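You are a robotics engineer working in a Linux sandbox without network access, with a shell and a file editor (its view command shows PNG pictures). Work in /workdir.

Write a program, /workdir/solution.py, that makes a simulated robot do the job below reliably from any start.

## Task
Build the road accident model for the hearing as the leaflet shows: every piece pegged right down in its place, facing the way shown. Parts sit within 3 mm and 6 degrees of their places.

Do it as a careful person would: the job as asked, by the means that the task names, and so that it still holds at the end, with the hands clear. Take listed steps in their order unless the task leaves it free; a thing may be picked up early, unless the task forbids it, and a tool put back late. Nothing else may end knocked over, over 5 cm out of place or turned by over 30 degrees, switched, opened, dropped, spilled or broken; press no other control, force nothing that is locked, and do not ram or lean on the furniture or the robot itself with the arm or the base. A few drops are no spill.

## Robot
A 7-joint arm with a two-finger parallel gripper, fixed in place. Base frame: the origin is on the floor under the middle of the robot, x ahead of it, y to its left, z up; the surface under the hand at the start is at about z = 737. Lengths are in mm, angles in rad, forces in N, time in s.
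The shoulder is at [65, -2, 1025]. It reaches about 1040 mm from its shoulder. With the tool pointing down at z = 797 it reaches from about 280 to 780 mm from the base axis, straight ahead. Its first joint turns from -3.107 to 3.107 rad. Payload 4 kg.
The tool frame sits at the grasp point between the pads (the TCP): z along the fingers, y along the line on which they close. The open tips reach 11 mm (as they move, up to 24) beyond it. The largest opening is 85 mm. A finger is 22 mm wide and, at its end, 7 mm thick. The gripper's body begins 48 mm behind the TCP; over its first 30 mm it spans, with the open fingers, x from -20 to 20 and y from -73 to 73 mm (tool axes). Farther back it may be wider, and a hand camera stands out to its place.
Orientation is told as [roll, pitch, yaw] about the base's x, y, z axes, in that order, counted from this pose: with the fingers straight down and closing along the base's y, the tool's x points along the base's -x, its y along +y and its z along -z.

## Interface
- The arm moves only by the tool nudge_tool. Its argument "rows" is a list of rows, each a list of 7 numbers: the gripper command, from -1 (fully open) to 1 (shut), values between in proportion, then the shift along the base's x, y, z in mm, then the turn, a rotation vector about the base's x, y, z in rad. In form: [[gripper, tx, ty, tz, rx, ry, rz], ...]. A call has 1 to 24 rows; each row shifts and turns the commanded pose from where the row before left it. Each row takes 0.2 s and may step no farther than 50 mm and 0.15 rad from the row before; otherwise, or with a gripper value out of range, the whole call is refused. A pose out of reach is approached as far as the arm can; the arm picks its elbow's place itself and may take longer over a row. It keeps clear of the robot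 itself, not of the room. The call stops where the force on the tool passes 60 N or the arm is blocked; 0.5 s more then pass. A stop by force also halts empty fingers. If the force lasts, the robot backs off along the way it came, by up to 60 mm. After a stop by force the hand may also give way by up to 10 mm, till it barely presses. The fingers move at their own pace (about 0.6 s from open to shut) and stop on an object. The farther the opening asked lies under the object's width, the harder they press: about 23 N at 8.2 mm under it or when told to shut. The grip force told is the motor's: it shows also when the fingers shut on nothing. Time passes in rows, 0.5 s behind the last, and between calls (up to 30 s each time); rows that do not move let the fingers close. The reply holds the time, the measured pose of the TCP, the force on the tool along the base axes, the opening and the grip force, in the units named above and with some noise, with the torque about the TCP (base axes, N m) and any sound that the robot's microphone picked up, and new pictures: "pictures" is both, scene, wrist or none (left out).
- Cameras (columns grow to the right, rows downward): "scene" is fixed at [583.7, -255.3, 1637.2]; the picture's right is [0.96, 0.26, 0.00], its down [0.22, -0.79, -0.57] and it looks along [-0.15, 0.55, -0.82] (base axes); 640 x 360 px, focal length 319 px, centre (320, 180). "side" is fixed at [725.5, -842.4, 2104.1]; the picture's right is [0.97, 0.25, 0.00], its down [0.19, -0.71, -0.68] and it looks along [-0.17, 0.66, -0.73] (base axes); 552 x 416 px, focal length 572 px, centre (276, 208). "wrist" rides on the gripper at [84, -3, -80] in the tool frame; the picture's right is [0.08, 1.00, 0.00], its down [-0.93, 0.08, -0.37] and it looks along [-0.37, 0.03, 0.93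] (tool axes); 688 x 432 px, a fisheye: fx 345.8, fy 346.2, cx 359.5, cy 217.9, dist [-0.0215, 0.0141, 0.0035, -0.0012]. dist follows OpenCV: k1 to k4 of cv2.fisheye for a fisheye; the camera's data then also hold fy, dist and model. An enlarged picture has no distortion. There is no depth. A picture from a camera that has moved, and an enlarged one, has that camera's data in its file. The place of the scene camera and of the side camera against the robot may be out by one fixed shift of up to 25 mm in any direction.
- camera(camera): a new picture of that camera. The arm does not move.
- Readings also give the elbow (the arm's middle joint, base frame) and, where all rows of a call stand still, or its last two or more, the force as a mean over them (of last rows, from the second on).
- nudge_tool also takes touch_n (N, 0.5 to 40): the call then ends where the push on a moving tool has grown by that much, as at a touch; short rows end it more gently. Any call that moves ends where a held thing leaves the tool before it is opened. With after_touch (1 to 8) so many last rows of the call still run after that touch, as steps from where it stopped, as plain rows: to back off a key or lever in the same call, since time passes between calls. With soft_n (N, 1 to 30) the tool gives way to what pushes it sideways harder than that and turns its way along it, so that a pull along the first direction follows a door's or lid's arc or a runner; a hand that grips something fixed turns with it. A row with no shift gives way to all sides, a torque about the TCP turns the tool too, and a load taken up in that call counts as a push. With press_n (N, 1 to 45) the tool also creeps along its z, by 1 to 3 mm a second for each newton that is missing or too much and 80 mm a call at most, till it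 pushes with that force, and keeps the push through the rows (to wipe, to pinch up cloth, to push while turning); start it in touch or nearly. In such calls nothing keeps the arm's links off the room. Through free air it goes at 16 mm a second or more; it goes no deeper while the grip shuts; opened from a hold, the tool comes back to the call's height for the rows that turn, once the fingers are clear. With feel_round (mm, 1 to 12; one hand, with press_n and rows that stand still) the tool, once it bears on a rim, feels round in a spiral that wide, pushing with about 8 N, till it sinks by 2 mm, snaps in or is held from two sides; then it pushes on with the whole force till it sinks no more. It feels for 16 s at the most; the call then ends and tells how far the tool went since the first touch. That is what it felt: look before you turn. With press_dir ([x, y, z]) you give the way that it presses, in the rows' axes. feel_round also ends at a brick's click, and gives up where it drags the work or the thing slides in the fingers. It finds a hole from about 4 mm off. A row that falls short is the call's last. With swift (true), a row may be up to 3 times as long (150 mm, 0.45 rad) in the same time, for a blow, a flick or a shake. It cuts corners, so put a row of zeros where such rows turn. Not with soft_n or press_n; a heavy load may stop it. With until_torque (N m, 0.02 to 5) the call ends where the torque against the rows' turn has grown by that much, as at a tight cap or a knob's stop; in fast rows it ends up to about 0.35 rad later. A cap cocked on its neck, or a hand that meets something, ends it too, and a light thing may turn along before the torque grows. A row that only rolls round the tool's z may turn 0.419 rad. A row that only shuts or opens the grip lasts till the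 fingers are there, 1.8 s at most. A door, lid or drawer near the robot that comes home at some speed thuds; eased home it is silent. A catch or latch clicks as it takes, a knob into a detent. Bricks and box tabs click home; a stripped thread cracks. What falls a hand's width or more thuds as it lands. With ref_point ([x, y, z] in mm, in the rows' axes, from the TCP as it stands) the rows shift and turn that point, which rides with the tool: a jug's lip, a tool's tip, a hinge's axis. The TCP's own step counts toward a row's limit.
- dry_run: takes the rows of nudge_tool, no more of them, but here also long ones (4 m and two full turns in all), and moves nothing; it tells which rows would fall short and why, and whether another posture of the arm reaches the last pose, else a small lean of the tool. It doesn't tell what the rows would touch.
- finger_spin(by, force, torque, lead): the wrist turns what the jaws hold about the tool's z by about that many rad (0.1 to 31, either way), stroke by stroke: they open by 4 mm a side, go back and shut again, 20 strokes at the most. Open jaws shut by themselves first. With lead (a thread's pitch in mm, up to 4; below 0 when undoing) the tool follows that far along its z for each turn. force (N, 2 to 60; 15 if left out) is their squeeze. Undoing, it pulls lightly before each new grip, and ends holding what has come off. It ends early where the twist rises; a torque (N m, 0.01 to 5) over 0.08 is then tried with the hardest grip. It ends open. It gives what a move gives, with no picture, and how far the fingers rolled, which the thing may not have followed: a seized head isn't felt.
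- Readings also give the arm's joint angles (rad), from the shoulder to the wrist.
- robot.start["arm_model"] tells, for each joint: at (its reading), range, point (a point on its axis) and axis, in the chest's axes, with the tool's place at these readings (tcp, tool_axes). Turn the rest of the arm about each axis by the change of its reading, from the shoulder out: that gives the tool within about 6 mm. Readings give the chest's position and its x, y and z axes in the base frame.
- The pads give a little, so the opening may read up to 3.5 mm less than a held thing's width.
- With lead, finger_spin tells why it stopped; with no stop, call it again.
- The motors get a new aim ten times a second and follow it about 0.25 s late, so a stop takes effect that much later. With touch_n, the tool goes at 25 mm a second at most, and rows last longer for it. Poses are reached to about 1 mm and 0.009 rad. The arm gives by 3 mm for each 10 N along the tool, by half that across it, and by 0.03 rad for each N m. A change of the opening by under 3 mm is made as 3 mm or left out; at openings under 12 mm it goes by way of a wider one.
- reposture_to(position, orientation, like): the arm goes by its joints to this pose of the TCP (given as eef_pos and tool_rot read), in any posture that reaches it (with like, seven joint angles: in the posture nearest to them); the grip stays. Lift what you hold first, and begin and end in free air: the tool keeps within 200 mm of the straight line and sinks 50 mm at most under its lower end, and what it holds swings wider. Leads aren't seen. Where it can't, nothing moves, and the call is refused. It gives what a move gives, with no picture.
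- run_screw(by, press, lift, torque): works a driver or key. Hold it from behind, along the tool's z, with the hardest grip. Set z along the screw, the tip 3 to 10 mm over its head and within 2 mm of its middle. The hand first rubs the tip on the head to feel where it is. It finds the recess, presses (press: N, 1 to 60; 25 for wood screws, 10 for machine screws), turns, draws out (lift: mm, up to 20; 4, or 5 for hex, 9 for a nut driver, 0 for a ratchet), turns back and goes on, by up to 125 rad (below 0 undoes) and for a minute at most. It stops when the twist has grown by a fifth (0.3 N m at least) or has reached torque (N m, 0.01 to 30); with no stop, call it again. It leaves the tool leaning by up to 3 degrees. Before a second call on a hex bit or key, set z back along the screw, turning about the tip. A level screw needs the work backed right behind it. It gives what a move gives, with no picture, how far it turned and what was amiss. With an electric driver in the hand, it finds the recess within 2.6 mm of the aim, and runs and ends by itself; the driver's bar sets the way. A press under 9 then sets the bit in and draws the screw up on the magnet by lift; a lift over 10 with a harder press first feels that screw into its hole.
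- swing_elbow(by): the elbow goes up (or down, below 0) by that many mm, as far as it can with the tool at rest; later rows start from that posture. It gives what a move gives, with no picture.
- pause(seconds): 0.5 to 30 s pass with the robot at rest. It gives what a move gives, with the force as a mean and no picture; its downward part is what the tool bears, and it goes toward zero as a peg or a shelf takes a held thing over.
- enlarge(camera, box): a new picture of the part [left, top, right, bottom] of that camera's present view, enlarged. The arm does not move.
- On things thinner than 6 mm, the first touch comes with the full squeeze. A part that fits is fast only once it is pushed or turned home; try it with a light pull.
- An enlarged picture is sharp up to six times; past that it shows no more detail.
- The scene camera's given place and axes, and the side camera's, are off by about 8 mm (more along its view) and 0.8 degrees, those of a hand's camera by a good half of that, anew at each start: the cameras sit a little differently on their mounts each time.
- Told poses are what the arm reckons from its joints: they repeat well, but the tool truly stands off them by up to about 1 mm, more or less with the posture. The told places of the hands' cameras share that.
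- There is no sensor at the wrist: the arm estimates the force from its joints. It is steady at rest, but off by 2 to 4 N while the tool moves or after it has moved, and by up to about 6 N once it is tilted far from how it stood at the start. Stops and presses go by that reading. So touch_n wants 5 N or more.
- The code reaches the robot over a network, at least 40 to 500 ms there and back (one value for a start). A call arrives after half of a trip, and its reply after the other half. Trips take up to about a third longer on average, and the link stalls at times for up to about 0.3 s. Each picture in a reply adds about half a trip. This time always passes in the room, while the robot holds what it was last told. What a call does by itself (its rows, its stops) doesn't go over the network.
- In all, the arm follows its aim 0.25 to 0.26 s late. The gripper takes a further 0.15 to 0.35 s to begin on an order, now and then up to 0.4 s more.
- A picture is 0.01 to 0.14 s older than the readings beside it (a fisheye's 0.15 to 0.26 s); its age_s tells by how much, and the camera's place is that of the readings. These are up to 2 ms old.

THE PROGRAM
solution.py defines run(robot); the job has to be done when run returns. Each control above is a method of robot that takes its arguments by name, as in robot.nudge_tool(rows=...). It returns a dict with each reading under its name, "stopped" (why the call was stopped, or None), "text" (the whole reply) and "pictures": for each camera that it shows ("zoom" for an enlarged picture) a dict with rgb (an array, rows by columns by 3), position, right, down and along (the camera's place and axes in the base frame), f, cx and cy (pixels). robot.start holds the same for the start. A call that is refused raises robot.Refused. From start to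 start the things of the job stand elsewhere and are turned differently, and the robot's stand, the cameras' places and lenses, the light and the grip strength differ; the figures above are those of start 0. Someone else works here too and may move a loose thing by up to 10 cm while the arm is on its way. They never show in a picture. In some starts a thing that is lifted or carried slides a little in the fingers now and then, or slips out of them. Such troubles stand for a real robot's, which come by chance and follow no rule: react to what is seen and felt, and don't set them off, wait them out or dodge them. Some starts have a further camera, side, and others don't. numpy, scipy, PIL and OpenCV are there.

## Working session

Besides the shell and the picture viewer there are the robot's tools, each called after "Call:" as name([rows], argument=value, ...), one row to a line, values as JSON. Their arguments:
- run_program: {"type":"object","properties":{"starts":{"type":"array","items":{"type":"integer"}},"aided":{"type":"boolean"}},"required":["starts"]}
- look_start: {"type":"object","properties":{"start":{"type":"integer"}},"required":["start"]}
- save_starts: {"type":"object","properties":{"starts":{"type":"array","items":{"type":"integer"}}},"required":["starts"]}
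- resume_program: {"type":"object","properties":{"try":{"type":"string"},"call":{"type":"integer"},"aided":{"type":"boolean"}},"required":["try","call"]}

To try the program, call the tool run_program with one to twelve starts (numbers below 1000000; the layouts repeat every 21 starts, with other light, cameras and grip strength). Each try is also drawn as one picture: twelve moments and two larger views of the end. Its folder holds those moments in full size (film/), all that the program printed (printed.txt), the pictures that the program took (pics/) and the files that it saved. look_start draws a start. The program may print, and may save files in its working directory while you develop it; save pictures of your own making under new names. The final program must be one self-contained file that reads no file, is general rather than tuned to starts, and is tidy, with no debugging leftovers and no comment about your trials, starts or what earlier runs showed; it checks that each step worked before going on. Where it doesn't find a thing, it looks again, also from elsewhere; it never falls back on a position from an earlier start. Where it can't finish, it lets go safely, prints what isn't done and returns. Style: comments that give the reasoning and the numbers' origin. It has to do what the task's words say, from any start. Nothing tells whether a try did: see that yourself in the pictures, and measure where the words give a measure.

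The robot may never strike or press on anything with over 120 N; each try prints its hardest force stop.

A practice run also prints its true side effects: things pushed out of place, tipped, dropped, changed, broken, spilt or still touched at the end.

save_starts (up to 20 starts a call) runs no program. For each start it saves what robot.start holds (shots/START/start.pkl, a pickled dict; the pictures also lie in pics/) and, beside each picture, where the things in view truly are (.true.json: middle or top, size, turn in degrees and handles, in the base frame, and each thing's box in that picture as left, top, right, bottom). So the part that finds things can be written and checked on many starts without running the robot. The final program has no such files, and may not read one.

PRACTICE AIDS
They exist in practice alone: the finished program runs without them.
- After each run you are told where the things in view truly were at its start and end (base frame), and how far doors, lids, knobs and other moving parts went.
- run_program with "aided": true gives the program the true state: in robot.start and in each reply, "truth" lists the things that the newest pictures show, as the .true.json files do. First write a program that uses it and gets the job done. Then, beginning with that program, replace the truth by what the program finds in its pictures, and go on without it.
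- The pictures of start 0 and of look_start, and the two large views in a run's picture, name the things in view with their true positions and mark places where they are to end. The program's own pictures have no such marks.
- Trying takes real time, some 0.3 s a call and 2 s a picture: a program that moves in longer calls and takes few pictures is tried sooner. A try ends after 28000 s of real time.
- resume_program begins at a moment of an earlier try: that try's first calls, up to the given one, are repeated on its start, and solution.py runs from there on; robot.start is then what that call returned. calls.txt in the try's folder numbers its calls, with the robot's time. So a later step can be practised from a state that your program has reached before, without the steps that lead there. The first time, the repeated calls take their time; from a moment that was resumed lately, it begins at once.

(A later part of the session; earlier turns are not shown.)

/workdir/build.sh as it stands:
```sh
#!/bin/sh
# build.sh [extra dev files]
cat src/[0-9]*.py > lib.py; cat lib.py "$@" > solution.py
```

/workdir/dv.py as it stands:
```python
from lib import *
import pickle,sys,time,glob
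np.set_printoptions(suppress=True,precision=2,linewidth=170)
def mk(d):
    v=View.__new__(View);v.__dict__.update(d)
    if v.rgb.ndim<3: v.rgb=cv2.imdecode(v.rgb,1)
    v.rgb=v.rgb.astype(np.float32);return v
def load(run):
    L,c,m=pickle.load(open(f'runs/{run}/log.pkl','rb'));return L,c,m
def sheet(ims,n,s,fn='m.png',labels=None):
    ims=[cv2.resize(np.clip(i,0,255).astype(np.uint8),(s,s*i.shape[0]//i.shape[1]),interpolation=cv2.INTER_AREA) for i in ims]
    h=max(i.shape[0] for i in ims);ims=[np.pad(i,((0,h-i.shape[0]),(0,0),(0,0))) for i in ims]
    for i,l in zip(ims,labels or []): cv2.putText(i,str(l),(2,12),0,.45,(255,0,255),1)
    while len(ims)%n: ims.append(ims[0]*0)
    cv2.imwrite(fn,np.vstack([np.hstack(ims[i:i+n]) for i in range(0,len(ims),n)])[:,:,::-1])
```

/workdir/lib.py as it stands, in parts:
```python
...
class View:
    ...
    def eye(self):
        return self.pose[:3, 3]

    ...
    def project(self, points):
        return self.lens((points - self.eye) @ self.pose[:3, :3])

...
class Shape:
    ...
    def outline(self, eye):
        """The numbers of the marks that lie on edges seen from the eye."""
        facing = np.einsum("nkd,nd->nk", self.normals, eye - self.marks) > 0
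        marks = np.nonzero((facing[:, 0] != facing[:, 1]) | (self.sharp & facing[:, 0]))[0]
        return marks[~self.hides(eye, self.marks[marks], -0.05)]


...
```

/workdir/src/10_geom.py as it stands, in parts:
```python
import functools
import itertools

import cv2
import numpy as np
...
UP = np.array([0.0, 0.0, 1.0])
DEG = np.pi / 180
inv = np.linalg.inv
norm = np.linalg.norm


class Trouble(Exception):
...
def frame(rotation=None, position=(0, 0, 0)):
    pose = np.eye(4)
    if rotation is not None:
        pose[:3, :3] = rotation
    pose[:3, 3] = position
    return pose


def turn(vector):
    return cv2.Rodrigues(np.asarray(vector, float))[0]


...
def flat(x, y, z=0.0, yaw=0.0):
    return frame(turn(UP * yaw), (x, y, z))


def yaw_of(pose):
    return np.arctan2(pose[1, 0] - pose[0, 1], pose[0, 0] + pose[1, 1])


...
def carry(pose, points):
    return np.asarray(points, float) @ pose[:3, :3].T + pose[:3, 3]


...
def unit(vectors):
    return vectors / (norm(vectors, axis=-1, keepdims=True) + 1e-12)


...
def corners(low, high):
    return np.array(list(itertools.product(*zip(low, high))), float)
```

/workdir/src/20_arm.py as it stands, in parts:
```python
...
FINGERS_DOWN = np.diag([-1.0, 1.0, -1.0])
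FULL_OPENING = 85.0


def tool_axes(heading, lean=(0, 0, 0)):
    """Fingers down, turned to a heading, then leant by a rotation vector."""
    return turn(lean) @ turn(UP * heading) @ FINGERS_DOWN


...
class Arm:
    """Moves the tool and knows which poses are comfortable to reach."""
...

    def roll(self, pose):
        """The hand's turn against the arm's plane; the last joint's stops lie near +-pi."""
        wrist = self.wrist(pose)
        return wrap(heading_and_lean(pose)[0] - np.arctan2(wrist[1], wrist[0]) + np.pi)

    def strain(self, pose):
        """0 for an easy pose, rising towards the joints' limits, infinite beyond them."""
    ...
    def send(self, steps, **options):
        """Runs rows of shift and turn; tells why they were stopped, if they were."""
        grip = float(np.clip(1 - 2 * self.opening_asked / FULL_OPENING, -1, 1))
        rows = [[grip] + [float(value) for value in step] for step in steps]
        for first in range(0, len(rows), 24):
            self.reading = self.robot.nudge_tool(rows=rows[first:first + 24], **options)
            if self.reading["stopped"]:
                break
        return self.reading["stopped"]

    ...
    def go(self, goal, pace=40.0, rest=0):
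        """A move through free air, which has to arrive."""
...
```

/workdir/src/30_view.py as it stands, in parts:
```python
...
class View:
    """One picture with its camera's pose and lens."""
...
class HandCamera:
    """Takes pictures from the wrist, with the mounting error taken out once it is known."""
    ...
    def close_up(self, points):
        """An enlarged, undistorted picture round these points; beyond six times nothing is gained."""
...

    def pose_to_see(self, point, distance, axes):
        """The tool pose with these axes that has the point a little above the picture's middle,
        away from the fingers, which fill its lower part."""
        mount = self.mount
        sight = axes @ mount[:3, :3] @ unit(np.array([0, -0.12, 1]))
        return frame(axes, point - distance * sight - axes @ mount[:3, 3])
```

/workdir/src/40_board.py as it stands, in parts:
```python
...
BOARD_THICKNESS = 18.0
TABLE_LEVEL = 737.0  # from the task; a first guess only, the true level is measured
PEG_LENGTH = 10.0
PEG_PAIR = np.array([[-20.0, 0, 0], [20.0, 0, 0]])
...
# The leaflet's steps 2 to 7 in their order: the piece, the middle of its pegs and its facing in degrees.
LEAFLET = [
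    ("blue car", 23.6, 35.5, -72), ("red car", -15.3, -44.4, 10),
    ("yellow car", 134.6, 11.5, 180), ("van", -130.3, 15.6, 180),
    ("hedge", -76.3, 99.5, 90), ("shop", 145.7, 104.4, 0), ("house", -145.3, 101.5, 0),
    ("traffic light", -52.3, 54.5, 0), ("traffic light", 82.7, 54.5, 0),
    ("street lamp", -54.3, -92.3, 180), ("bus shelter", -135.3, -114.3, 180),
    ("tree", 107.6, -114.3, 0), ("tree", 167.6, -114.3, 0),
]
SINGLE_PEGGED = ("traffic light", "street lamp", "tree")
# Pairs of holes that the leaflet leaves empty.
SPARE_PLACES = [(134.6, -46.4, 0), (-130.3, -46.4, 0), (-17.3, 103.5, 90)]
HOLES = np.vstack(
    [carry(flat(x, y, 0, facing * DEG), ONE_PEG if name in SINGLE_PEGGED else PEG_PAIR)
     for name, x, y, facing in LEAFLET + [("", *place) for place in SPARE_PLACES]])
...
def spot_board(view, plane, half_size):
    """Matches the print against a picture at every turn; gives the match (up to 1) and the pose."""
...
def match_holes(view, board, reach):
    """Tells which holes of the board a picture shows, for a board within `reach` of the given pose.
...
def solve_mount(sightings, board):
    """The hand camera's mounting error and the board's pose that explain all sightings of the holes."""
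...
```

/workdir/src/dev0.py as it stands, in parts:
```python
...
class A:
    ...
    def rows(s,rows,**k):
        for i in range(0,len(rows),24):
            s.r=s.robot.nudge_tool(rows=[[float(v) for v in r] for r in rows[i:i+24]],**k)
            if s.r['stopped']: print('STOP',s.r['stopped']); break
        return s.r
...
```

View /workdir/m.png

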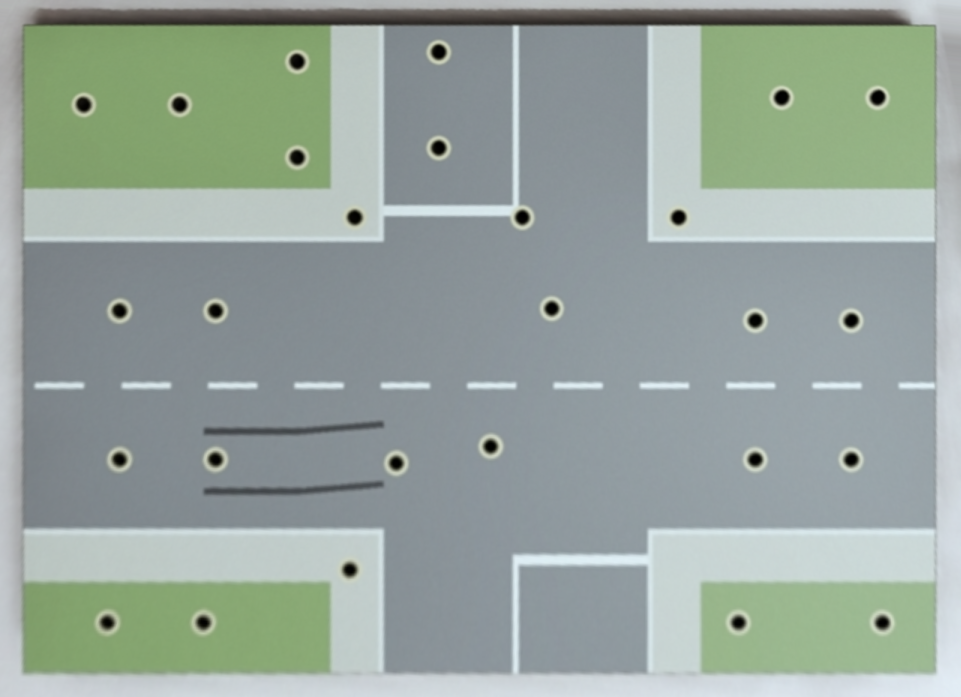

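```bash
cd /workdir && python3 - <<'E'
import re
s=open('src/40_board.py').read()
a=s.index('LEAFLET = [');b=s.index('SINGLE_PEGGED =')
s=s[:a]+'''LEAFLET = [
    ("blue car", 24, 36, -72), ("red car", -15, -44, 10),
    ("yellow car", 135, 12, 180), ("van", -130, 16, 180),
    ("hedge", -76, 100, 90), ("shop", 146, 105, 0), ("house", -145, 102, 0),
    ("traffic light", -52, 55, 0), ("traffic light", 83, 55, 0),
    ("street lamp", -54, -92, 180), ("bus shelter", -135, -114, 180),
    ("tree", 108, -114, 0), ("tree", 168, -114, 0),
]
'''+s[b:]
s=s.replace('[(134.6, -46.4, 0), (-130.3, -46.4, 0), (-17.3, 103.5, 90)]','[(135, -46, 0), (-130, -46, 0), (-17, 104, 90)]')
open('src/40_board.py','w').write(s)
s=open('src/30_view.py').read()
a=s.index('    def pose_to_see')
s=s[:a]+'''    def pose_to_see(self, point, distance, roll, slant):
        """A comfortable pose that looks at a point from one side, as nearly `slant` off the vertical as it can.

        The point comes a little above the picture's middle, since the fingers fill its lower part."""
        mount = self.mount
        sight = mount[:3, :3] @ unit(np.array([0, -0.12, 1]))
        heading = self.arm.bearing(point) - np.pi + roll
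        options = []
        for pitch, side in itertools.product(np.arange(-0.6, 0.9, 0.1), (0, -0.25, 0.25, -0.5, 0.5)):
            axes = tool_axes(heading) @ turn([side, pitch - slant - np.arcsin(sight[0]), 0])
            pose = frame(axes, point - axes @ (distance * sight + mount[:3, 3]))
            pose[2, 3] = max(pose[2, 3], CLEAR_LEVEL)
            options.append((self.arm.strain(pose) + 4 * np.hypot(pitch, side), pose))
        cost, pose = min(options, key=first)
        return pose if cost < np.inf else None

    def look_at(self, points, distance, rolls, slant=0.5):
        """Pictures of these points from as many of the given sides as the arm reaches."""
        views = []
        for roll in sorted(rolls, reverse=bool(self.arm.roll(self.arm.pose) > 0)):
            pose = self.pose_to_see(points.mean(0), distance, roll, slant)
            if pose is not None:
                # Two still rows let the arm's lag and the picture's age pass.
                self.arm.go(pose, rest=2)
                views.append(self.close_up(points))
        return views


'''
open('src/30_view.py','w').write(s)
s=open('src/20_arm.py').read()
s=s.replace('''FULL_OPENING = 85.0
''','''FULL_OPENING = 85.0
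TABLE_LEVEL = 737.0  # from the task, good to 10 mm; the true level is measured
CLEAR_LEVEL = TABLE_LEVEL + 175  # with the TCP here, the fingers pass over a street lamp on its board
''').replace('''    def roll(self, pose):
        """The hand's turn against the arm's plane; the last joint's stops lie near +-pi."""
        wrist = self.wrist(pose)
''','''    def bearing(self, point):
        return np.arctan2(*(point - self.shoulder)[1::-1])

    def roll(self, pose):
        """The hand's turn against the arm's plane; the last joint's stops lie near +-pi."""
        wrist = self.wrist(pose)
''').replace('''        for first in range(0, len(rows), 24):
            self.reading = self.robot.nudge_tool(rows=rows[first:first + 24], **options)''','''        for begin in range(0, len(rows), 24):
            self.reading = self.robot.nudge_tool(rows=rows[begin:begin + 24], **options)''')
open('src/20_arm.py','w').write(s)
s=open('src/40_board.py').read()
s=s.replace('TABLE_LEVEL = 737.0  # from the task; a first guess only, the true level is measured\n','')
open('src/40_board.py','w').write(s)
s=open('src/10_geom.py').read()
s=s.replace('import itertools\n','import itertools\nimport operator\n').replace('norm = np.linalg.norm\n','norm = np.linalg.norm\nfirst = operator.itemgetter(0)\n')
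open('src/10_geom.py','w').write(s)
E
cat > src/rec.py <<'E'


import pickle as _pk, time as _tm
np.set_printoptions(suppress=True,precision=2,linewidth=170)
def _strip(r): return {k:({c:{a:b for a,b in p.items() if a!='rgb'} for c,p in v.items()} if k=='pictures' else v) for k,v in r.items()}
class Rec:
    def __init__(s,robot): s._r=robot; s.start=robot.start; s.Refused=robot.Refused; s.log=[('start',{},_strip(robot.start))]
    def __getattr__(s,name):
        f=getattr(s._r,name)
        def call(**k):
            try: r=f(**k)
            except s.Refused as e: s.log.append((name,k,str(e))); raise
            s.log.append((name,k,_strip(r))); return r
        return call
def recorded(job):
    def run(robot):
        r=Rec(robot); t=_tm.process_time()
        try: job(r)
        finally: _pk.dump(r.log,open('rec.pkl','wb')); print('cpu %.0f calls %d'%(_tm.process_time()-t,len(r.log)))
    return run
E
cat > src/dev2.py <<'E'
@recorded
def run(robot):
    arm=Arm(robot);cam=HandCamera(robot,arm);tags=[]
    sc,board=spot_board(View(robot.start['pictures']['scene']),flat(400,0,755),(600,900));S=[]
    for roll,slant,d in ((2.2,0,380),(1.1,.5,280),(0,.3,330),(-1.1,.5,280),(-2.2,.1,300)):
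        for v in cam.look_at(carry(board,HOLES*1.15),d,[roll],slant):
            m=match_holes(v,board,15 if S else 50);tags.append('cal')
            if m: S.append((v,*m[:2]));board=m[2]
    cam.correction,board,rms=solve_mount(S,board);print(len(S),board[:3,3],rms)
    T={tuple(t['centre']):t for n,k,r in robot.log for t in r.get('truth',[]) if t['name']=='peg board'}
    for s in (-1,1):
        c=arm.shoulder+turn(UP*s*.62)@(board[:3,3]-arm.shoulder)*[1.15,1.15,1]
        tags+=['over']*len(cam.look_at(c+corners([-300,-300,0],[300,300,0]),400,[s*1.6],0))
        T={tuple(t['centre']):t for n,k,r in robot.log for t in r.get('truth',[]) if t['name']=='peg board'}
        t=min(T.values(),key=lambda t:norm(t['centre']-c));p=flat(*t['centre'][:2],board[2,3],t['yaw']*DEG);print(p[:3,3]-c)
        tags+=['tray']*len(cam.look_at(carry(p,corners([-85,-150,0],[85,150,50])),310,[-2.3,-1.15,0,1.15,2.3]))
    print(tags);_pk.dump((tags,cam.correction,cam.told_mount,board),open('tags.pkl','wb'))
    if robot.start['eef_pos'][0]%2<.6:
      for row in ([0,0,0,0,0,0,0],[0,900,0,0,0,0,0],[0,0,0,0,0,0,2.5]):
        r=robot.dry_run(rows=[row]);print({k:v for k,v in r.items() if k!='truth'})
E
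./build.sh src/rec.py src/dev2.py
```

```text
(no output)
```

Call:
run_program(starts=[0,1,2,7,8,9,10,11,12,13,14,15], aided=true)

```text
start 0: the program ran to its end; ended at 55 s after 37 calls; force stops 0; side effects: none; picture: runs/009_start0/film.png
truly, at the start (base frame, mm): junction board middle [492.0, 319.0, 746.0], turned -46.0 degrees; blue model car middle [665.0, 15.0, 764.0], turned -47.0 degrees; model van middle [273.0, 528.0, 771.0], turned 150.0 degrees; model hedge middle [314.0, 597.0, 768.0], turned 150.0 degrees; model shop middle [352.0, 663.0, 776.0], turned -30.0 degrees; model traffic light middle [184.0, 557.0, 787.0], turned -166.0 degrees; model street lamp middle [220.0, 618.0, 802.0], turned -28.0 degrees; model tree middle [265.0, 695.0, 791.0], turned -60.0 degrees; yellow model car middle [606.0, -39.0, 764.0], turned 132.0 degrees; red model car middle [233.0, 459.0, 764.0], turned -31.0 degrees; model bus shelter middle [724.0, 68.0, 773.0], turned 132.0 degrees; model house middle [783.0, 122.0, 783.0], turned 132.0 degrees; model traffic light middle [712.0, -67.0, 787.0], turned 17.0 degrees; model tree middle [771.0, -13.0, 791.0], turned -162.0 degrees; peg board middle [268.0, 577.0, 746.0], turned -30.0 degrees
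truly, at the end (base frame, mm): junction board middle [492.0, 319.0, 746.0], turned -46.0 degrees; blue model car middle [665.0, 15.0, 764.0], turned -47.0 degrees; model van middle [273.0, 528.0, 771.0], turned 150.0 degrees; model hedge middle [314.0, 597.0, 768.0], turned 150.0 degrees; model shop middle [352.0, 663.0, 776.0], turned -30.0 degrees; model traffic light middle [184.0, 557.0, 787.0], turned -166.0 degrees; model street lamp middle [220.0, 618.0, 802.0], turned -28.0 degrees; model tree middle [265.0, 695.0, 791.0], turned -60.0 degrees; yellow model car middle [606.0, -39.0, 764.0], turned 132.0 degrees; red model car middle [233.0, 459.0, 764.0], turned -31.0 degrees; model bus shelter middle [724.0, 68.0, 773.0], turned 132.0 degrees; model house middle [783.0, 122.0, 783.0], turned 132.0 degrees; model traffic light middle [712.0, -67.0, 787.0], turned 17.0 degrees; model tree middle [771.0, -13.0, 791.0], turned -162.0 degrees; peg board middle [268.0, 577.0, 746.0], turned -30.0 degrees
5 [491.94 319.18 755.47] 0.10240788124760596
[37.46  8.88  0.  ]
[ 16.98 -10.36   0.  ]
['cal', 'cal', 'cal', 'cal', 'cal', 'over', 'tray', 'tray', 'tray', 'tray', 'tray', 'over', 'tray', 'tray', 'tray', 'tray', 'tray']
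{'stopped': None, 'text': 'every row is in reach', 'every row is in reach': '', 'pictures': {}}
{'stopped': None, 'text': 'would fall short: row 1 (row 1: joint 4 at its end (1 is at the shoulder); short by 677.0 mm and 0.0 rad; no clear posture reaches the last pose from here)', 'would fall short': 'row 1 (row 1: joint 4 at its end (1 is at the shoulder); short by 677.0 mm and 0.0 rad; no clear posture reaches the last pose from here)', 'pictures': {}}
{'stopped': None, 'text': 'every row is in reach', 'every row is in reach': '', 'pictures': {}}
cpu 2 calls 38

start 1: the program ran to its end; ended at 62 s after 34 calls; force stops 0; side effects: none; picture: runs/009_start1/film.png
truly, at the start (base frame, mm): junction board middle [500.0, 357.0, 750.0], turned -33.0 degrees; blue model car middle [630.0, 15.0, 768.0], turned 135.0 degrees; model van middle [266.0, 557.0, 775.0], turned 148.0 degrees; model hedge middle [309.0, 624.0, 772.0], turned 148.0 degrees; model shop middle [349.0, 689.0, 780.0], turned -32.0 degrees; model traffic light middle [178.0, 589.0, 791.0], turned -11.0 degrees; model street lamp middle [215.0, 649.0, 806.0], turned -32.0 degrees; model tree middle [263.0, 724.0, 795.0], turned -83.0 degrees; yellow model car middle [685.0, 72.0, 768.0], turned -44.0 degrees; red model car middle [224.0, 489.0, 768.0], turned -31.0 degrees; model bus shelter middle [741.0, 130.0, 777.0], turned 136.0 degrees; model house middle [796.0, 187.0, 787.0], turned 136.0 degrees; model traffic light middle [737.0, -6.0, 791.0], turned -95.0 degrees; model tree middle [793.0, 52.0, 795.0], turned -2.0 degrees; peg board middle [735.0, 80.0, 750.0], turned -44.0 degrees
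truly, at the end (base frame, mm): junction board middle [500.0, 357.0, 750.0], turned -33.0 degrees; blue model car middle [630.0, 15.0, 768.0], turned 135.0 degrees; model van middle [266.0, 557.0, 775.0], turned 148.0 degrees; model hedge middle [309.0, 624.0, 772.0], turned 148.0 degrees; model shop middle [349.0, 689.0, 780.0], turned -32.0 degrees; model traffic light middle [178.0, 589.0, 791.0], turned -11.0 degrees; model street lamp middle [215.0, 649.0, 806.0], turned -32.0 degrees; model tree middle [263.0, 724.0, 795.0], turned -83.0 degrees; yellow model car middle [685.0, 72.0, 768.0], turned -44.0 degrees; red model car middle [224.0, 489.0, 768.0], turned -31.0 degrees; model bus shelter middle [741.0, 130.0, 777.0], turned 136.0 degrees; model house middle [796.0, 187.0, 787.0], turned 136.0 degrees; model traffic light middle [737.0, -6.0, 791.0], turned -95.0 degrees; model tree middle [793.0, 52.0, 795.0], turned -2.0 degrees; peg board middle [262.0, 606.0, 750.0], turned -32.0 degrees
5 [500.14 356.46 758.3 ] 0.1046500172140339
[24.75 40.54  0.  ]
[ 28.35 -21.79   0.  ]
['cal', 'cal', 'cal', 'cal', 'cal', 'over', 'tray', 'tray', 'tray', 'tray', 'tray', 'over', 'tray', 'tray', 'tray', 'tray', 'tray']
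cpu 2 calls 35

start 2: the program ran to its end; ended at 68 s after 37 calls; force stops 0; side effects: none; picture: runs/009_start2/film.png
truly, at the start (base frame, mm): junction board middle [519.0, 370.0, 753.0], turned -68.0 degrees; blue model car middle [640.0, -9.0, 772.0], turned 144.0 degrees; model van middle [265.0, 570.0, 779.0], turned 152.0 degrees; model hedge middle [301.0, 641.0, 775.0], turned 153.0 degrees; model shop middle [336.0, 709.0, 783.0], turned -27.0 degrees; model traffic light middle [174.0, 594.0, 795.0], turned 76.0 degrees; model street lamp middle [206.0, 657.0, 810.0], turned -27.0 degrees; model tree middle [247.0, 736.0, 798.0], turned 89.0 degrees; yellow model car middle [228.0, 498.0, 772.0], turned 154.0 degrees; red model car middle [686.0, 56.0, 772.0], turned 144.0 degrees; model bus shelter middle [732.0, 122.0, 781.0], turned 145.0 degrees; model house middle [777.0, 188.0, 790.0], turned 145.0 degrees; model traffic light middle [750.0, -13.0, 795.0], turned -148.0 degrees; model tree middle [796.0, 53.0, 798.0], turned -11.0 degrees; peg board middle [256.0, 619.0, 753.0], turned -27.0 degrees
truly, at the end (base frame, mm): junction board middle [519.0, 370.0, 753.0], turned -68.0 degrees; blue model car middle [640.0, -9.0, 772.0], turned 144.0 degrees; model van middle [265.0, 570.0, 779.0], turned 152.0 degrees; model hedge middle [301.0, 641.0, 775.0], turned 153.0 degrees; model shop middle [336.0, 709.0, 783.0], turned -27.0 degrees; model traffic light middle [174.0, 594.0, 795.0], turned 76.0 degrees; model street lamp middle [206.0, 657.0, 810.0], turned -27.0 degrees; model tree middle [247.0, 736.0, 798.0], turned 89.0 degrees; yellow model car middle [228.0, 498.0, 772.0], turned 154.0 degrees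; red model car middle [686.0, 56.0, 772.0], turned 144.0 degrees; model bus shelter middle [732.0, 122.0, 781.0], turned 145.0 degrees; model house middle [777.0, 188.0, 790.0], turned 145.0 degrees; model traffic light middle [750.0, -13.0, 795.0], turned -148.0 degrees; model tree middle [796.0, 53.0, 798.0], turned -11.0 degrees; peg board middle [256.0, 619.0, 753.0], turned -27.0 degrees
5 [518.79 369.38 762.85] 0.1446712183864641
[-3.21 32.84  0.  ]
[ 13.39 -33.28   0.  ]
['cal', 'cal', 'cal', 'cal', 'cal', 'over', 'tray', 'tray', 'tray', 'tray', 'tray', 'over', 'tray', 'tray', 'tray', 'tray', 'tray']
{'stopped': None, 'text': 'every row is in reach', 'every row is in reach': '', 'pictures': {}}
{'stopped': None, 'text': 'would fall short: row 1 (row 1: joint 4 at its end (1 is at the shoulder); short by 709.0 mm and 0.0 rad; no clear posture reaches the last pose from here)', 'would fall short': 'row 1 (row 1: joint 4 at its end (1 is at the shoulder); short by 709.0 mm and 0.0 rad; no clear posture reaches the last pose from here)', 'pictures': {}}
{'stopped': None, 'text': 'would fall short: row 1 (row 1: joint 6 at its end (1 is at the shoulder); short by 2.0 mm and 0.489 rad; no clear posture reaches the last pose from here; it does with the tool turned by [0.262, -0.035, 0.0] rad about the base axes)', 'would fall short': 'row 1 (row 1: joint 6 at its end (1 is at the shoulder); short by 2.0 mm and 0.489 rad; no clear posture reaches the last pose from here; it does with the tool turned by [0.262, -0.035, 0.0] rad about the base axes)', 'pictures': {}}
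cpu 2 calls 38

start 7: the program ran to its end; ended at 75 s after 36 calls; force stops 0; side effects: none; picture: runs/009_start7/film.png
truly, at the start (base frame, mm): junction board middle [520.0, 372.0, 749.0], turned -46.0 degrees; blue model car middle [605.0, 36.0, 767.0], turned -45.0 degrees; model van middle [257.0, 536.0, 774.0], turned 147.0 degrees; model hedge middle [300.0, 603.0, 771.0], turned 147.0 degrees; model shop middle [342.0, 667.0, 779.0], turned -33.0 degrees; model traffic light middle [169.0, 569.0, 790.0], turned -59.0 degrees; model street lamp middle [207.0, 628.0, 805.0], turned -33.0 degrees; model tree middle [256.0, 703.0, 794.0], turned 129.0 degrees; yellow model car middle [213.0, 468.0, 767.0], turned -34.0 degrees; red model car middle [662.0, 92.0, 767.0], turned 134.0 degrees; model bus shelter middle [720.0, 148.0, 776.0], turned 135.0 degrees; model house middle [777.0, 204.0, 786.0], turned 134.0 degrees; model traffic light middle [712.0, 12.0, 790.0], turned 178.0 degrees; model tree middle [770.0, 68.0, 794.0], turned 149.0 degrees; peg board middle [712.0, 99.0, 749.0], turned -46.0 degrees
truly, at the end (base frame, mm): junction board middle [520.0, 372.0, 749.0], turned -46.0 degrees; blue model car middle [605.0, 36.0, 767.0], turned -45.0 degrees; model van middle [257.0, 536.0, 774.0], turned 147.0 degrees; model hedge middle [300.0, 603.0, 771.0], turned 147.0 degrees; model shop middle [342.0, 667.0, 779.0], turned -33.0 degrees; model traffic light middle [169.0, 569.0, 790.0], turned -59.0 degrees; model street lamp middle [207.0, 628.0, 805.0], turned -33.0 degrees; model tree middle [256.0, 703.0, 794.0], turned 129.0 degrees; yellow model car middle [213.0, 468.0, 767.0], turned -34.0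 degrees; red model car middle [662.0, 92.0, 767.0], turned 134.0 degrees; model bus shelter middle [720.0, 148.0, 776.0], turned 135.0 degrees; model house middle [777.0, 204.0, 786.0], turned 134.0 degrees; model traffic light middle [712.0, 12.0, 790.0], turned 178.0 degrees; model tree middle [770.0, 68.0, 794.0], turned 149.0 degrees; peg board middle [253.0, 585.0, 749.0], turned -33.0 degrees; leaflet middle [633.0, 647.0, 873.0], turned -41.0 degrees
5 [519.56 371.12 757.99] 0.12620787682782478
[-25.91  58.77   0.  ]
[ 10.66 -69.51   0.  ]
['cal', 'cal', 'cal', 'cal', 'cal', 'over', 'tray', 'tray', 'tray', 'tray', 'tray', 'over', 'tray', 'tray', 'tray', 'tray', 'tray']
cpu 2 calls 37

start 8: the program ran to its end; ended at 58 s after 34 calls; force stops 0; side effects: none; picture: runs/009_start8/film.png
truly, at the start (base frame, mm): junction board middle [466.0, 362.0, 753.0], turned -64.0 degrees; blue model car middle [638.0, 75.0, 772.0], turned -48.0 degrees; model van middle [186.0, 559.0, 779.0], turned 114.0 degrees; model hedge middle [259.0, 591.0, 775.0], turned 114.0 degrees; model shop middle [329.0, 621.0, 783.0], turned -66.0 degrees; model traffic light middle [131.0, 635.0, 795.0], turned -172.0 degrees; model street lamp middle [196.0, 664.0, 810.0], turned -66.0 degrees; model tree middle [277.0, 699.0, 798.0], turned 99.0 degrees; yellow model car middle [697.0, 129.0, 772.0], turned -48.0 degrees; red model car middle [112.0, 527.0, 772.0], turned 114.0 degrees; model bus shelter middle [757.0, 182.0, 781.0], turned 132.0 degrees; model house middle [817.0, 235.0, 790.0], turned 132.0 degrees; model traffic light middle [743.0, 47.0, 795.0], turned 120.0 degrees; model tree middle [803.0, 100.0, 798.0], turned 51.0 degrees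; peg board middle [210.0, 602.0, 753.0], turned -66.0 degrees
truly, at the end (base frame, mm): junction board middle [466.0, 362.0, 753.0], turned -64.0 degrees; blue model car middle [638.0, 75.0, 772.0], turned -48.0 degrees; model van middle [186.0, 559.0, 779.0], turned 114.0 degrees; model hedge middle [259.0, 591.0, 775.0], turned 114.0 degrees; model shop middle [329.0, 621.0, 783.0], turned -66.0 degrees; model traffic light middle [131.0, 635.0, 795.0], turned -172.0 degrees; model street lamp middle [196.0, 664.0, 810.0], turned -66.0 degrees; model tree middle [277.0, 699.0, 798.0], turned 99.0 degrees; yellow model car middle [697.0, 129.0, 772.0], turned -48.0 degrees; red model car middle [112.0, 527.0, 772.0], turned 114.0 degrees; model bus shelter middle [757.0, 182.0, 781.0], turned 132.0 degrees; model house middle [817.0, 235.0, 790.0], turned 132.0 degrees; model traffic light middle [743.0, 47.0, 795.0], turned 120.0 degrees; model tree middle [803.0, 100.0, 798.0], turned 51.0 degrees; peg board middle [210.0, 602.0, 753.0], turned -66.0 degrees
5 [465.58 361.49 761.89] 0.12548130835056368
[65.83 65.67  0.  ]
[11.96 -7.35  0.  ]
['cal', 'cal', 'cal', 'cal', 'cal', 'over', 'tray', 'tray', 'tray', 'tray', 'tray', 'over', 'tray', 'tray', 'tray', 'tray', 'tray']
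cpu 2 calls 35

start 9: the program ran to its end; ended at 58 s after 34 calls; force stops 0; side effects: none; picture: runs/009_start9/film.png
truly, at the start (base frame, mm): junction board middle [521.0, 396.0, 739.0], turned -26.0 degrees; blue model car middle [830.0, 228.0, 758.0], turned -58.0 degrees; model van middle [762.0, 186.0, 765.0], turned -58.0 degrees; model hedge middle [694.0, 144.0, 761.0], turned -58.0 degrees; model shop middle [629.0, 104.0, 769.0], turned 121.0 degrees; model traffic light middle [827.0, 119.0, 781.0], turned -131.0 degrees; model street lamp middle [767.0, 81.0, 796.0], turned 122.0 degrees; model tree middle [691.0, 34.0, 784.0], turned 108.0 degrees; yellow model car middle [286.0, 573.0, 758.0], turned -30.0 degrees; red model car middle [326.0, 642.0, 758.0], turned -30.0 degrees; model bus shelter middle [246.0, 503.0, 767.0], turned -30.0 degrees; model house middle [206.0, 434.0, 776.0], turned 151.0 degrees; model traffic light middle [216.0, 636.0, 781.0], turned 121.0 degrees; model tree middle [176.0, 566.0, 784.0], turned 170.0 degrees; peg board middle [743.0, 140.0, 739.0], turned 122.0 degrees
truly, at the end (base frame, mm): junction board middle [521.0, 396.0, 739.0], turned -26.0 degrees; blue model car middle [830.0, 228.0, 758.0], turned -58.0 degrees; model van middle [762.0, 186.0, 765.0], turned -58.0 degrees; model hedge middle [694.0, 144.0, 761.0], turned -58.0 degrees; model shop middle [629.0, 104.0, 769.0], turned 121.0 degrees; model traffic light middle [827.0, 119.0, 781.0], turned -131.0 degrees; model street lamp middle [767.0, 81.0, 796.0], turned 122.0 degrees; model tree middle [691.0, 34.0, 784.0], turned 108.0 degrees; yellow model car middle [286.0, 573.0, 758.0], turned -30.0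 degrees; red model car middle [326.0, 642.0, 758.0], turned -30.0 degrees; model bus shelter middle [246.0, 503.0, 767.0], turned -30.0 degrees; model house middle [206.0, 434.0, 776.0], turned 151.0 degrees; model traffic light middle [216.0, 636.0, 781.0], turned 121.0 degrees; model tree middle [176.0, 566.0, 784.0], turned 170.0 degrees; peg board middle [240.0, 553.0, 739.0], turned 150.0 degrees
5 [521.3  396.49 748.8 ] 0.12492268021096992
[-13.74  77.21   0.  ]
[  13.24 -126.4     0.  ]
['cal', 'cal', 'cal', 'cal', 'cal', 'over', 'tray', 'tray', 'tray', 'tray', 'tray', 'over', 'tray', 'tray', 'tray', 'tray', 'tray']
cpu 2 calls 35

start 10: the program ran to its end; ended at 68 s after 34 calls; force stops 0; side effects: none; picture: runs/009_start10/film.png
truly, at the start (base frame, mm): junction board middle [519.0, 290.0, 750.0], turned -53.0 degrees; blue model car middle [797.0, 143.0, 769.0], turned -40.0 degrees; model van middle [745.0, 82.0, 776.0], turned -40.0 degrees; model hedge middle [694.0, 21.0, 772.0], turned -40.0 degrees; model shop middle [644.0, -37.0, 780.0], turned 140.0 degrees; model traffic light middle [828.0, 38.0, 792.0], turned -89.0 degrees; model street lamp middle [783.0, -16.0, 807.0], turned 140.0 degrees; model tree middle [725.0, -84.0, 795.0], turned 124.0 degrees; yellow model car middle [329.0, 542.0, 769.0], turned -69.0 degrees; red model car middle [403.0, 571.0, 769.0], turned -69.0 degrees; model bus shelter middle [254.0, 513.0, 778.0], turned -69.0 degrees; model house middle [179.0, 484.0, 787.0], turned -69.0 degrees; model traffic light middle [314.0, 635.0, 792.0], turned -67.0 degrees; model tree middle [239.0, 606.0, 795.0], turned -17.0 degrees; peg board middle [742.0, 32.0, 750.0], turned 140.0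 degrees
truly, at the end (base frame, mm): junction board middle [519.0, 290.0, 750.0], turned -53.0 degrees; blue model car middle [797.0, 143.0, 769.0], turned -40.0 degrees; model van middle [745.0, 82.0, 776.0], turned -40.0 degrees; model hedge middle [694.0, 21.0, 772.0], turned -40.0 degrees; model shop middle [644.0, -37.0, 780.0], turned 140.0 degrees; model traffic light middle [828.0, 38.0, 792.0], turned -89.0 degrees; model street lamp middle [783.0, -16.0, 807.0], turned 140.0 degrees; model tree middle [725.0, -84.0, 795.0], turned 124.0 degrees; yellow model car middle [329.0, 542.0, 769.0], turned -69.0 degrees; red model car middle [403.0, 571.0, 769.0], turned -69.0 degrees; model bus shelter middle [254.0, 513.0, 778.0], turned -69.0 degrees; model house middle [179.0, 484.0, 787.0], turned -69.0 degrees; model traffic light middle [314.0, 635.0, 792.0], turned -67.0 degrees; model tree middle [239.0, 606.0, 795.0], turned -17.0 degrees; peg board middle [280.0, 555.0, 750.0], turned 111.0 degrees; leaflet middle [686.0, 623.0, 874.0], turned -54.0 degrees
5 [519.34 290.07 760.02] 0.0897111170714051
[58.31 67.43  0.  ]
[-16.16 -23.43   0.  ]
['cal', 'cal', 'cal', 'cal', 'cal', 'over', 'tray', 'tray', 'tray', 'tray', 'tray', 'over', 'tray', 'tray', 'tray', 'tray', 'tray']
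cpu 2 calls 35

start 11: the program ran to its end; ended at 68 s after 34 calls; force stops 0; side effects: none; picture: runs/009_start11/film.png
truly, at the start (base frame, mm): junction board middle [536.0, 337.0, 751.0], turned -45.0 degrees; blue model car middle [638.0, -70.0, 769.0], turned 151.0 degrees; model van middle [268.0, 501.0, 776.0], turned 143.0 degrees; model hedge middle [315.0, 565.0, 773.0], turned 143.0 degrees; model shop middle [361.0, 626.0, 781.0], turned -36.0 degrees; model traffic light middle [182.0, 540.0, 792.0], turned 50.0 degrees; model street lamp middle [224.0, 597.0, 807.0], turned -37.0 degrees; model tree middle [277.0, 668.0, 796.0], turned -149.0 degrees; yellow model car middle [220.0, 437.0, 769.0], turned 144.0 degrees; red model car middle [676.0, 0.0, 769.0], turned 152.0 degrees; model bus shelter middle [714.0, 71.0, 778.0], turned 151.0 degrees; model house middle [752.0, 141.0, 788.0], turned 152.0 degrees; model traffic light middle [748.0, -61.0, 792.0], turned 169.0 degrees; model tree middle [786.0, 10.0, 796.0], turned -166.0 degrees; peg board middle [268.0, 551.0, 751.0], turned -37.0 degrees; leaflet middle [738.0, 572.0, 875.0], turned -55.0 degrees
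truly, at the end (base frame, mm): junction board middle [536.0, 337.0, 751.0], turned -45.0 degrees; blue model car middle [638.0, -70.0, 769.0], turned 151.0 degrees; model van middle [268.0, 501.0, 776.0], turned 143.0 degrees; model hedge middle [315.0, 565.0, 773.0], turned 143.0 degrees; model shop middle [361.0, 626.0, 781.0], turned -36.0 degrees; model traffic light middle [182.0, 540.0, 792.0], turned 50.0 degrees; model street lamp middle [224.0, 597.0, 807.0], turned -37.0 degrees; model tree middle [277.0, 668.0, 796.0], turned -149.0 degrees; yellow model car middle [220.0, 437.0, 769.0], turned 144.0 degrees; red model car middle [676.0, 0.0, 769.0], turned 152.0 degrees; model bus shelter middle [714.0, 71.0, 778.0], turned 151.0 degrees; model house middle [752.0, 141.0, 788.0], turned 152.0 degrees; model traffic light middle [748.0, -61.0, 792.0], turned 169.0 degrees; model tree middle [786.0, 10.0, 796.0], turned -166.0 degrees; peg board middle [268.0, 551.0, 751.0], turned -37.0 degrees
5 [535.87 336.8  760.21] 0.0961079660294246
[-8.44 23.67  0.  ]
[-12.37 -82.14   0.  ]
['cal', 'cal', 'cal', 'cal', 'cal', 'over', 'tray', 'tray', 'tray', 'tray', 'tray', 'over', 'tray', 'tray', 'tray', 'tray', 'tray']
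cpu 2 calls 35

start 12: the program ran to its end; ended at 69 s after 37 calls; force stops 0; side effects: none; picture: runs/009_start12/film.png
truly, at the start (base frame, mm): junction board middle [469.0, 324.0, 742.0], turned -60.0 degrees; blue model car middle [643.0, 17.0, 761.0], turned -52.0 degrees; model van middle [295.0, 563.0, 768.0], turned -46.0 degrees; model hedge middle [353.0, 618.0, 764.0], turned 134.0 degrees; model shop middle [408.0, 671.0, 772.0], turned -46.0 degrees; model traffic light middle [217.0, 616.0, 784.0], turned 66.0 degrees; model street lamp middle [269.0, 665.0, 799.0], turned -46.0 degrees; model tree middle [333.0, 726.0, 787.0], turned 46.0 degrees; yellow model car middle [237.0, 508.0, 761.0], turned -46.0 degrees; red model car middle [705.0, 67.0, 761.0], turned 129.0 degrees; model bus shelter middle [767.0, 118.0, 770.0], turned 129.0 degrees; model house middle [829.0, 168.0, 779.0], turned 129.0 degrees; model traffic light middle [747.0, -17.0, 784.0], turned 113.0 degrees; model tree middle [810.0, 34.0, 787.0], turned -33.0 degrees; peg board middle [755.0, 69.0, 742.0], turned -51.0 degrees
truly, at the end (base frame, mm): junction board middle [469.0, 324.0, 742.0], turned -60.0 degrees; blue model car middle [643.0, 17.0, 761.0], turned -52.0 degrees; model van middle [295.0, 563.0, 768.0], turned -46.0 degrees; model hedge middle [353.0, 618.0, 764.0], turned 134.0 degrees; model shop middle [408.0, 671.0, 772.0], turned -46.0 degrees; model traffic light middle [217.0, 616.0, 784.0], turned 66.0 degrees; model street lamp middle [269.0, 665.0, 799.0], turned -46.0 degrees; model tree middle [333.0, 726.0, 787.0], turned 46.0 degrees; yellow model car middle [237.0, 508.0, 761.0], turned -46.0 degrees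; red model car middle [705.0, 67.0, 761.0], turned 129.0 degrees; model bus shelter middle [767.0, 118.0, 770.0], turned 129.0 degrees; model house middle [829.0, 168.0, 779.0], turned 129.0 degrees; model traffic light middle [747.0, -17.0, 784.0], turned 113.0 degrees; model tree middle [810.0, 34.0, 787.0], turned -33.0 degrees; peg board middle [303.0, 612.0, 742.0], turned -46.0 degrees; leaflet middle [726.0, 602.0, 866.0], turned -46.0 degrees
5 [469.47 324.06 750.37] 0.09486274953796969
[95.15 39.3   0.  ]
[76.36 35.09  0.  ]
['cal', 'cal', 'cal', 'cal', 'cal', 'over', 'tray', 'tray', 'tray', 'tray', 'tray', 'over', 'tray', 'tray', 'tray', 'tray', 'tray']
{'stopped': None, 'text': 'every row is in reach', 'every row is in reach': '', 'pictures': {}}
{'stopped': None, 'text': 'would fall short: row 1 (row 1: joint 4 at its end (1 is at the shoulder); short by 765.0 mm and 0.0 rad; no clear posture reaches the last pose from here)', 'would fall short': 'row 1 (row 1: joint 4 at its end (1 is at the shoulder); short by 765.0 mm and 0.0 rad; no clear posture reaches the last pose from here)', 'pictures': {}}
{'stopped': None, 'text': 'every row is in reach', 'every row is in reach': '', 'pictures': {}}
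cpu 2 calls 38

start 13: the program ran to its end; ended at 67 s after 34 calls; force stops 0; side effects: none; picture: runs/009_start13/film.png
truly, at the start (base frame, mm): junction board middle [558.0, 372.0, 756.0], turned -39.0 degrees; blue model car middle [258.0, 556.0, 775.0], turned -38.0 degrees; model van middle [694.0, 13.0, 782.0], turned 125.0 degrees; model hedge middle [760.0, 60.0, 778.0], turned 125.0 degrees; model shop middle [822.0, 104.0, 786.0], turned -55.0 degrees; model traffic light middle [625.0, 77.0, 798.0], turned 85.0 degrees; model street lamp middle [683.0, 118.0, 813.0], turned -55.0 degrees; model tree middle [755.0, 170.0, 801.0], turned -84.0 degrees; yellow model car middle [629.0, -33.0, 775.0], turned -55.0 degrees; red model car middle [209.0, 494.0, 775.0], turned 141.0 degrees; model bus shelter middle [308.0, 619.0, 784.0], turned 141.0 degrees; model house middle [358.0, 681.0, 793.0], turned 141.0 degrees; model traffic light middle [318.0, 483.0, 798.0], turned 106.0 degrees; model tree middle [368.0, 546.0, 801.0], turned 22.0 degrees; peg board middle [710.0, 61.0, 756.0], turned -55.0 degrees
truly, at the end (base frame, mm): junction board middle [558.0, 372.0, 756.0], turned -39.0 degrees; blue model car middle [258.0, 556.0, 775.0], turned -38.0 degrees; model van middle [694.0, 13.0, 782.0], turned 125.0 degrees; model hedge middle [760.0, 60.0, 778.0], turned 125.0 degrees; model shop middle [822.0, 104.0, 786.0], turned -55.0 degrees; model traffic light middle [625.0, 77.0, 798.0], turned 85.0 degrees; model street lamp middle [683.0, 118.0, 813.0], turned -55.0 degrees; model tree middle [755.0, 170.0, 801.0], turned -84.0 degrees; yellow model car middle [629.0, -33.0, 775.0], turned -55.0 degrees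; red model car middle [209.0, 494.0, 775.0], turned 141.0 degrees; model bus shelter middle [308.0, 619.0, 784.0], turned 141.0 degrees; model house middle [358.0, 681.0, 793.0], turned 141.0 degrees; model traffic light middle [318.0, 483.0, 798.0], turned 106.0 degrees; model tree middle [368.0, 546.0, 801.0], turned 22.0 degrees; peg board middle [307.0, 569.0, 756.0], turned -39.0 degrees; leaflet middle [716.0, 614.0, 880.0], turned -47.0 degrees
5 [558.2  372.42 765.18] 0.13964890121977003
[-65.12  45.32   0.  ]
[  29.54 -112.46    0.  ]
['cal', 'cal', 'cal', 'cal', 'cal', 'over', 'tray', 'tray', 'tray', 'tray', 'tray', 'over', 'tray', 'tray', 'tray', 'tray', 'tray']
cpu 2 calls 35

start 14: the program ran to its end; ended at 68 s after 34 calls; force stops 0; side effects: none; picture: runs/009_start14/film.png
truly, at the start (base frame, mm): junction board middle [439.0, 354.0, 757.0], turned -55.0 degrees; blue model car middle [714.0, 158.0, 775.0], turned 138.0 degrees; model van middle [145.0, 568.0, 782.0], turned 110.0 degrees; model hedge middle [220.0, 595.0, 779.0], turned 110.0 degrees; model shop middle [292.0, 621.0, 787.0], turned -70.0 degrees; model traffic light middle [95.0, 648.0, 798.0], turned 6.0 degrees; model street lamp middle [162.0, 672.0, 813.0], turned -70.0 degrees; model tree middle [245.0, 702.0, 802.0], turned 84.0 degrees; yellow model car middle [69.0, 541.0, 775.0], turned -71.0 degrees; red model car middle [660.0, 99.0, 775.0], turned 138.0 degrees; model bus shelter middle [768.0, 217.0, 784.0], turned 138.0 degrees; model house middle [822.0, 276.0, 794.0], turned 138.0 degrees; model traffic light middle [769.0, 81.0, 798.0], turned 50.0 degrees; model tree middle [823.0, 140.0, 802.0], turned -17.0 degrees; peg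 board middle [172.0, 610.0, 757.0], turned -70.0 degrees
truly, at the end (base frame, mm): junction board middle [439.0, 354.0, 757.0], turned -55.0 degrees; blue model car middle [714.0, 158.0, 775.0], turned 138.0 degrees; model van middle [145.0, 568.0, 782.0], turned 110.0 degrees; model hedge middle [220.0, 595.0, 779.0], turned 110.0 degrees; model shop middle [292.0, 621.0, 787.0], turned -70.0 degrees; model traffic light middle [95.0, 648.0, 798.0], turned 6.0 degrees; model street lamp middle [162.0, 672.0, 813.0], turned -70.0 degrees; model tree middle [245.0, 702.0, 802.0], turned 84.0 degrees; yellow model car middle [69.0, 541.0, 775.0], turned -71.0 degrees; red model car middle [660.0, 99.0, 775.0], turned 138.0 degrees; model bus shelter middle [768.0, 217.0, 784.0], turned 138.0 degrees; model house middle [822.0, 276.0, 794.0], turned 138.0 degrees; model traffic light middle [769.0, 81.0, 798.0], turned 50.0 degrees; model tree middle [823.0, 140.0, 802.0], turned -17.0 degrees; peg board middle [172.0, 610.0, 757.0], turned -70.0 degrees
5 [438.86 354.42 765.34] 0.10842563747771167
[111.59  88.5    0.  ]
[-5.77 25.06  0.  ]
['cal', 'cal', 'cal', 'cal', 'cal', 'over', 'tray', 'tray', 'tray', 'tray', 'tray', 'over', 'tray', 'tray', 'tray', 'tray', 'tray']
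cpu 2 calls 35

start 15: the program ran to its end; ended at 54 s after 37 calls; force stops 0; side effects: none; picture: runs/009_start15/film.png
truly, at the start (base frame, mm): junction board middle [473.0, 382.0, 743.0], turned -35.0 degrees; blue model car middle [155.0, 440.0, 761.0], turned 142.0 degrees; model van middle [205.0, 503.0, 768.0], turned 142.0 degrees; model hedge middle [255.0, 565.0, 765.0], turned 142.0 degrees; model shop middle [303.0, 625.0, 773.0], turned -38.0 degrees; model traffic light middle [121.0, 544.0, 784.0], turned 148.0 degrees; model street lamp middle [165.0, 600.0, 799.0], turned -35.0 degrees; model tree middle [220.0, 670.0, 788.0], turned -151.0 degrees; yellow model car middle [694.0, 197.0, 761.0], turned 136.0 degrees; red model car middle [637.0, 140.0, 761.0], turned 135.0 degrees; model bus shelter middle [750.0, 254.0, 770.0], turned 135.0 degrees; model house middle [806.0, 311.0, 780.0], turned 135.0 degrees; model traffic light middle [745.0, 118.0, 784.0], turned -37.0 degrees; model tree middle [801.0, 175.0, 788.0], turned 100.0 degrees; peg board middle [207.0, 553.0, 743.0], turned -38.0 degrees
truly, at the end (base frame, mm): junction board middle [473.0, 382.0, 743.0], turned -35.0 degrees; blue model car middle [155.0, 440.0, 761.0], turned 142.0 degrees; model van middle [205.0, 503.0, 768.0], turned 142.0 degrees; model hedge middle [255.0, 565.0, 765.0], turned 142.0 degrees; model shop middle [303.0, 625.0, 773.0], turned -38.0 degrees; model traffic light middle [121.0, 544.0, 784.0], turned 148.0 degrees; model street lamp middle [165.0, 600.0, 799.0], turned -35.0 degrees; model tree middle [220.0, 670.0, 788.0], turned -151.0 degrees; yellow model car middle [694.0, 197.0, 761.0], turned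 136.0 degrees; red model car middle [637.0, 140.0, 761.0], turned 135.0 degrees; model bus shelter middle [750.0, 254.0, 770.0], turned 135.0 degrees; model house middle [806.0, 311.0, 780.0], turned 135.0 degrees; model traffic light middle [745.0, 118.0, 784.0], turned -37.0 degrees; model tree middle [801.0, 175.0, 788.0], turned 100.0 degrees; peg board middle [207.0, 553.0, 743.0], turned -38.0 degrees; leaflet middle [641.0, 618.0, 866.0], turned -34.0 degrees
5 [473.17 382.21 751.59] 0.1385531947733263
[ 40.96 122.27   0.  ]
[ 15.6  -80.75   0.  ]
['cal', 'cal', 'cal', 'cal', 'cal', 'over', 'tray', 'tray', 'tray', 'tray', 'tray', 'over', 'tray', 'tray', 'tray', 'tray', 'tray']
{'stopped': None, 'text': 'every row is in reach', 'every row is in reach': '', 'pictures': {}}
{'stopped': None, 'text': 'would fall short: row 1 (row 1: joint 4 at its end (1 is at the shoulder); short by 605.0 mm and 0.0 rad; no clear posture reaches the last pose from here)', 'would fall short': 'row 1 (row 1: joint 4 at its end (1 is at the shoulder); short by 605.0 mm and 0.0 rad; no clear posture reaches the last pose from here)', 'pictures': {}}
{'stopped': None, 'text': 'every row is in reach', 'every row is in reach': '', 'pictures': {}}
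cpu 2 calls 38
```

```bash
cd /workdir
cat >> dv.py <<'E'
class Pic(dict):
    def __missing__(s,k):
        if k=='rgb': return cv2.imread(s['file'])[:,:,::-1]
        raise KeyError(k)
def rec(run):
    d=glob.glob(f'runs/{run}')[0];L=pickle.load(open(d+'/rec.pkl','rb'));F={}
    for f in sorted(glob.glob(d+'/pics/*.png'),key=lambda f:int(f.split('/')[-1].split('_')[0])): F.setdefault(f.split('_')[-1][:-4],[]).append(f)
    for n,k,r in L:
        if isinstance(r,dict):
            for c in r.get('pictures',{}): r['pictures'][c]=Pic(r['pictures'][c],file=F[c].pop(0))
    return L
def draw(v,things,crop=None,size=440):
    im=(255*(v.rgb/255)**.8).astype(np.uint8);k,c=1,v.size/2;W=tuple(v.size)
    if crop is not None:
        uv=v.project(crop);c=(uv.max(0)+uv.min(0))/2;k=size/(np.ptp(uv,axis=0).max()*1.25);W=(size,size)
        im=cv2.warpAffine(im,np.c_[np.eye(2)*k,size/2-k*c],W,flags=cv2.INTER_CUBIC)
    for (S,pose),col in zip(things,itertools.cycle([(0,255,255),(255,0,255),(255,255,0)])):
        for p in ((v.project(carry(pose,S.marks[S.outline(carry(inv(pose),v.eye))]))-c)*k+np.array(W)/2).round().astype(int):
            if 0<=p[0]<W[0] and 0<=p[1]<W[1]: im[p[1],p[0]]=col
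    return im
def survey(s):
    L=rec(f'009_start{s}');tags,c,m,board=pickle.load(open(f'runs/009_start{s}/tags.pkl','rb'));V=[];T={}
    for n,k,r in L:
        for t in r.get('truth',[]): T[t['name'],round(t['centre'][1]>330)]=t
        if n=='enlarge':
            v=View(r['pictures']['zoom'],c);v.tool=v.told@inv(m);V.append(v)
    return tags,V,board,list(T.values())
E
python3 - <<'E'
from dv import *
ims=[]
for s in (0,1,2,7,8,9,10,11,12,13,14,15):
    tags,V,board,T=survey(s)
    print(s,[(t['centre'],t['size'],t['tilt'],(inv(board)@[*t['centre'],1])[:2],round(t['yaw']-yaw_of(board)/DEG)) for t in T if t['name']=='leaflet'],[t['name'] for t in T if 'model' not in t['name'] and 'board' not in t['name']])
    ims.append(V[5 if s%2 else 11].rgb)
sheet(ims,4,340)
E
```

```text
0 [([788.0, 484.0, 870.0], [420.0, 193.0, 265.0], 0, array([ 86.67, 327.61]), -8)] ['leaflet']
1 [([791.0, 521.0, 873.0], [420.0, 193.0, 265.0], 0, array([151.32, 297.96]), -10)] ['leaflet']
2 [([820.0, 546.0, 877.0], [420.0, 193.0, 265.0], 0, array([-52.31, 345.14]), 24)] ['leaflet']
7 [([633.0, 647.0, 873.0], [420.0, 193.0, 265.0], 0, array([-122.17,  272.08]), 6)] ['leaflet']
8 [([713.0, 597.0, 877.0], [420.0, 193.0, 265.0], 0, array([-105.5 ,  324.82]), 30)] ['leaflet']
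9 [([698.0, 624.0, 863.0], [420.0, 193.0, 265.0], 0, array([ 58.07, 282.25]), -14)] ['leaflet']
10 [([686.0, 623.0, 874.0], [420.0, 193.0, 265.0], 0, array([-164.5 ,  334.02]), -1)] ['leaflet']
11 [([738.0, 572.0, 875.0], [420.0, 193.0, 265.0], 0, array([-23.87, 309.24]), -10)] ['leaflet']
12 [([726.0, 602.0, 866.0], [420.0, 193.0, 265.0], 0, array([-110.18,  361.91]), 14)] ['leaflet']
13 [([716.0, 614.0, 880.0], [420.0, 193.0, 265.0], 0, array([-23.96, 287.53]), -9)] ['leaflet']
14 [([752.0, 575.0, 880.0], [420.0, 193.0, 265.0], 0, array([ -2.04, 383.04]), 10)] ['leaflet']
15 [([641.0, 618.0, 866.0], [420.0, 193.0, 265.0], 0, array([  4.87, 289.35]), 0)] ['leaflet']
```

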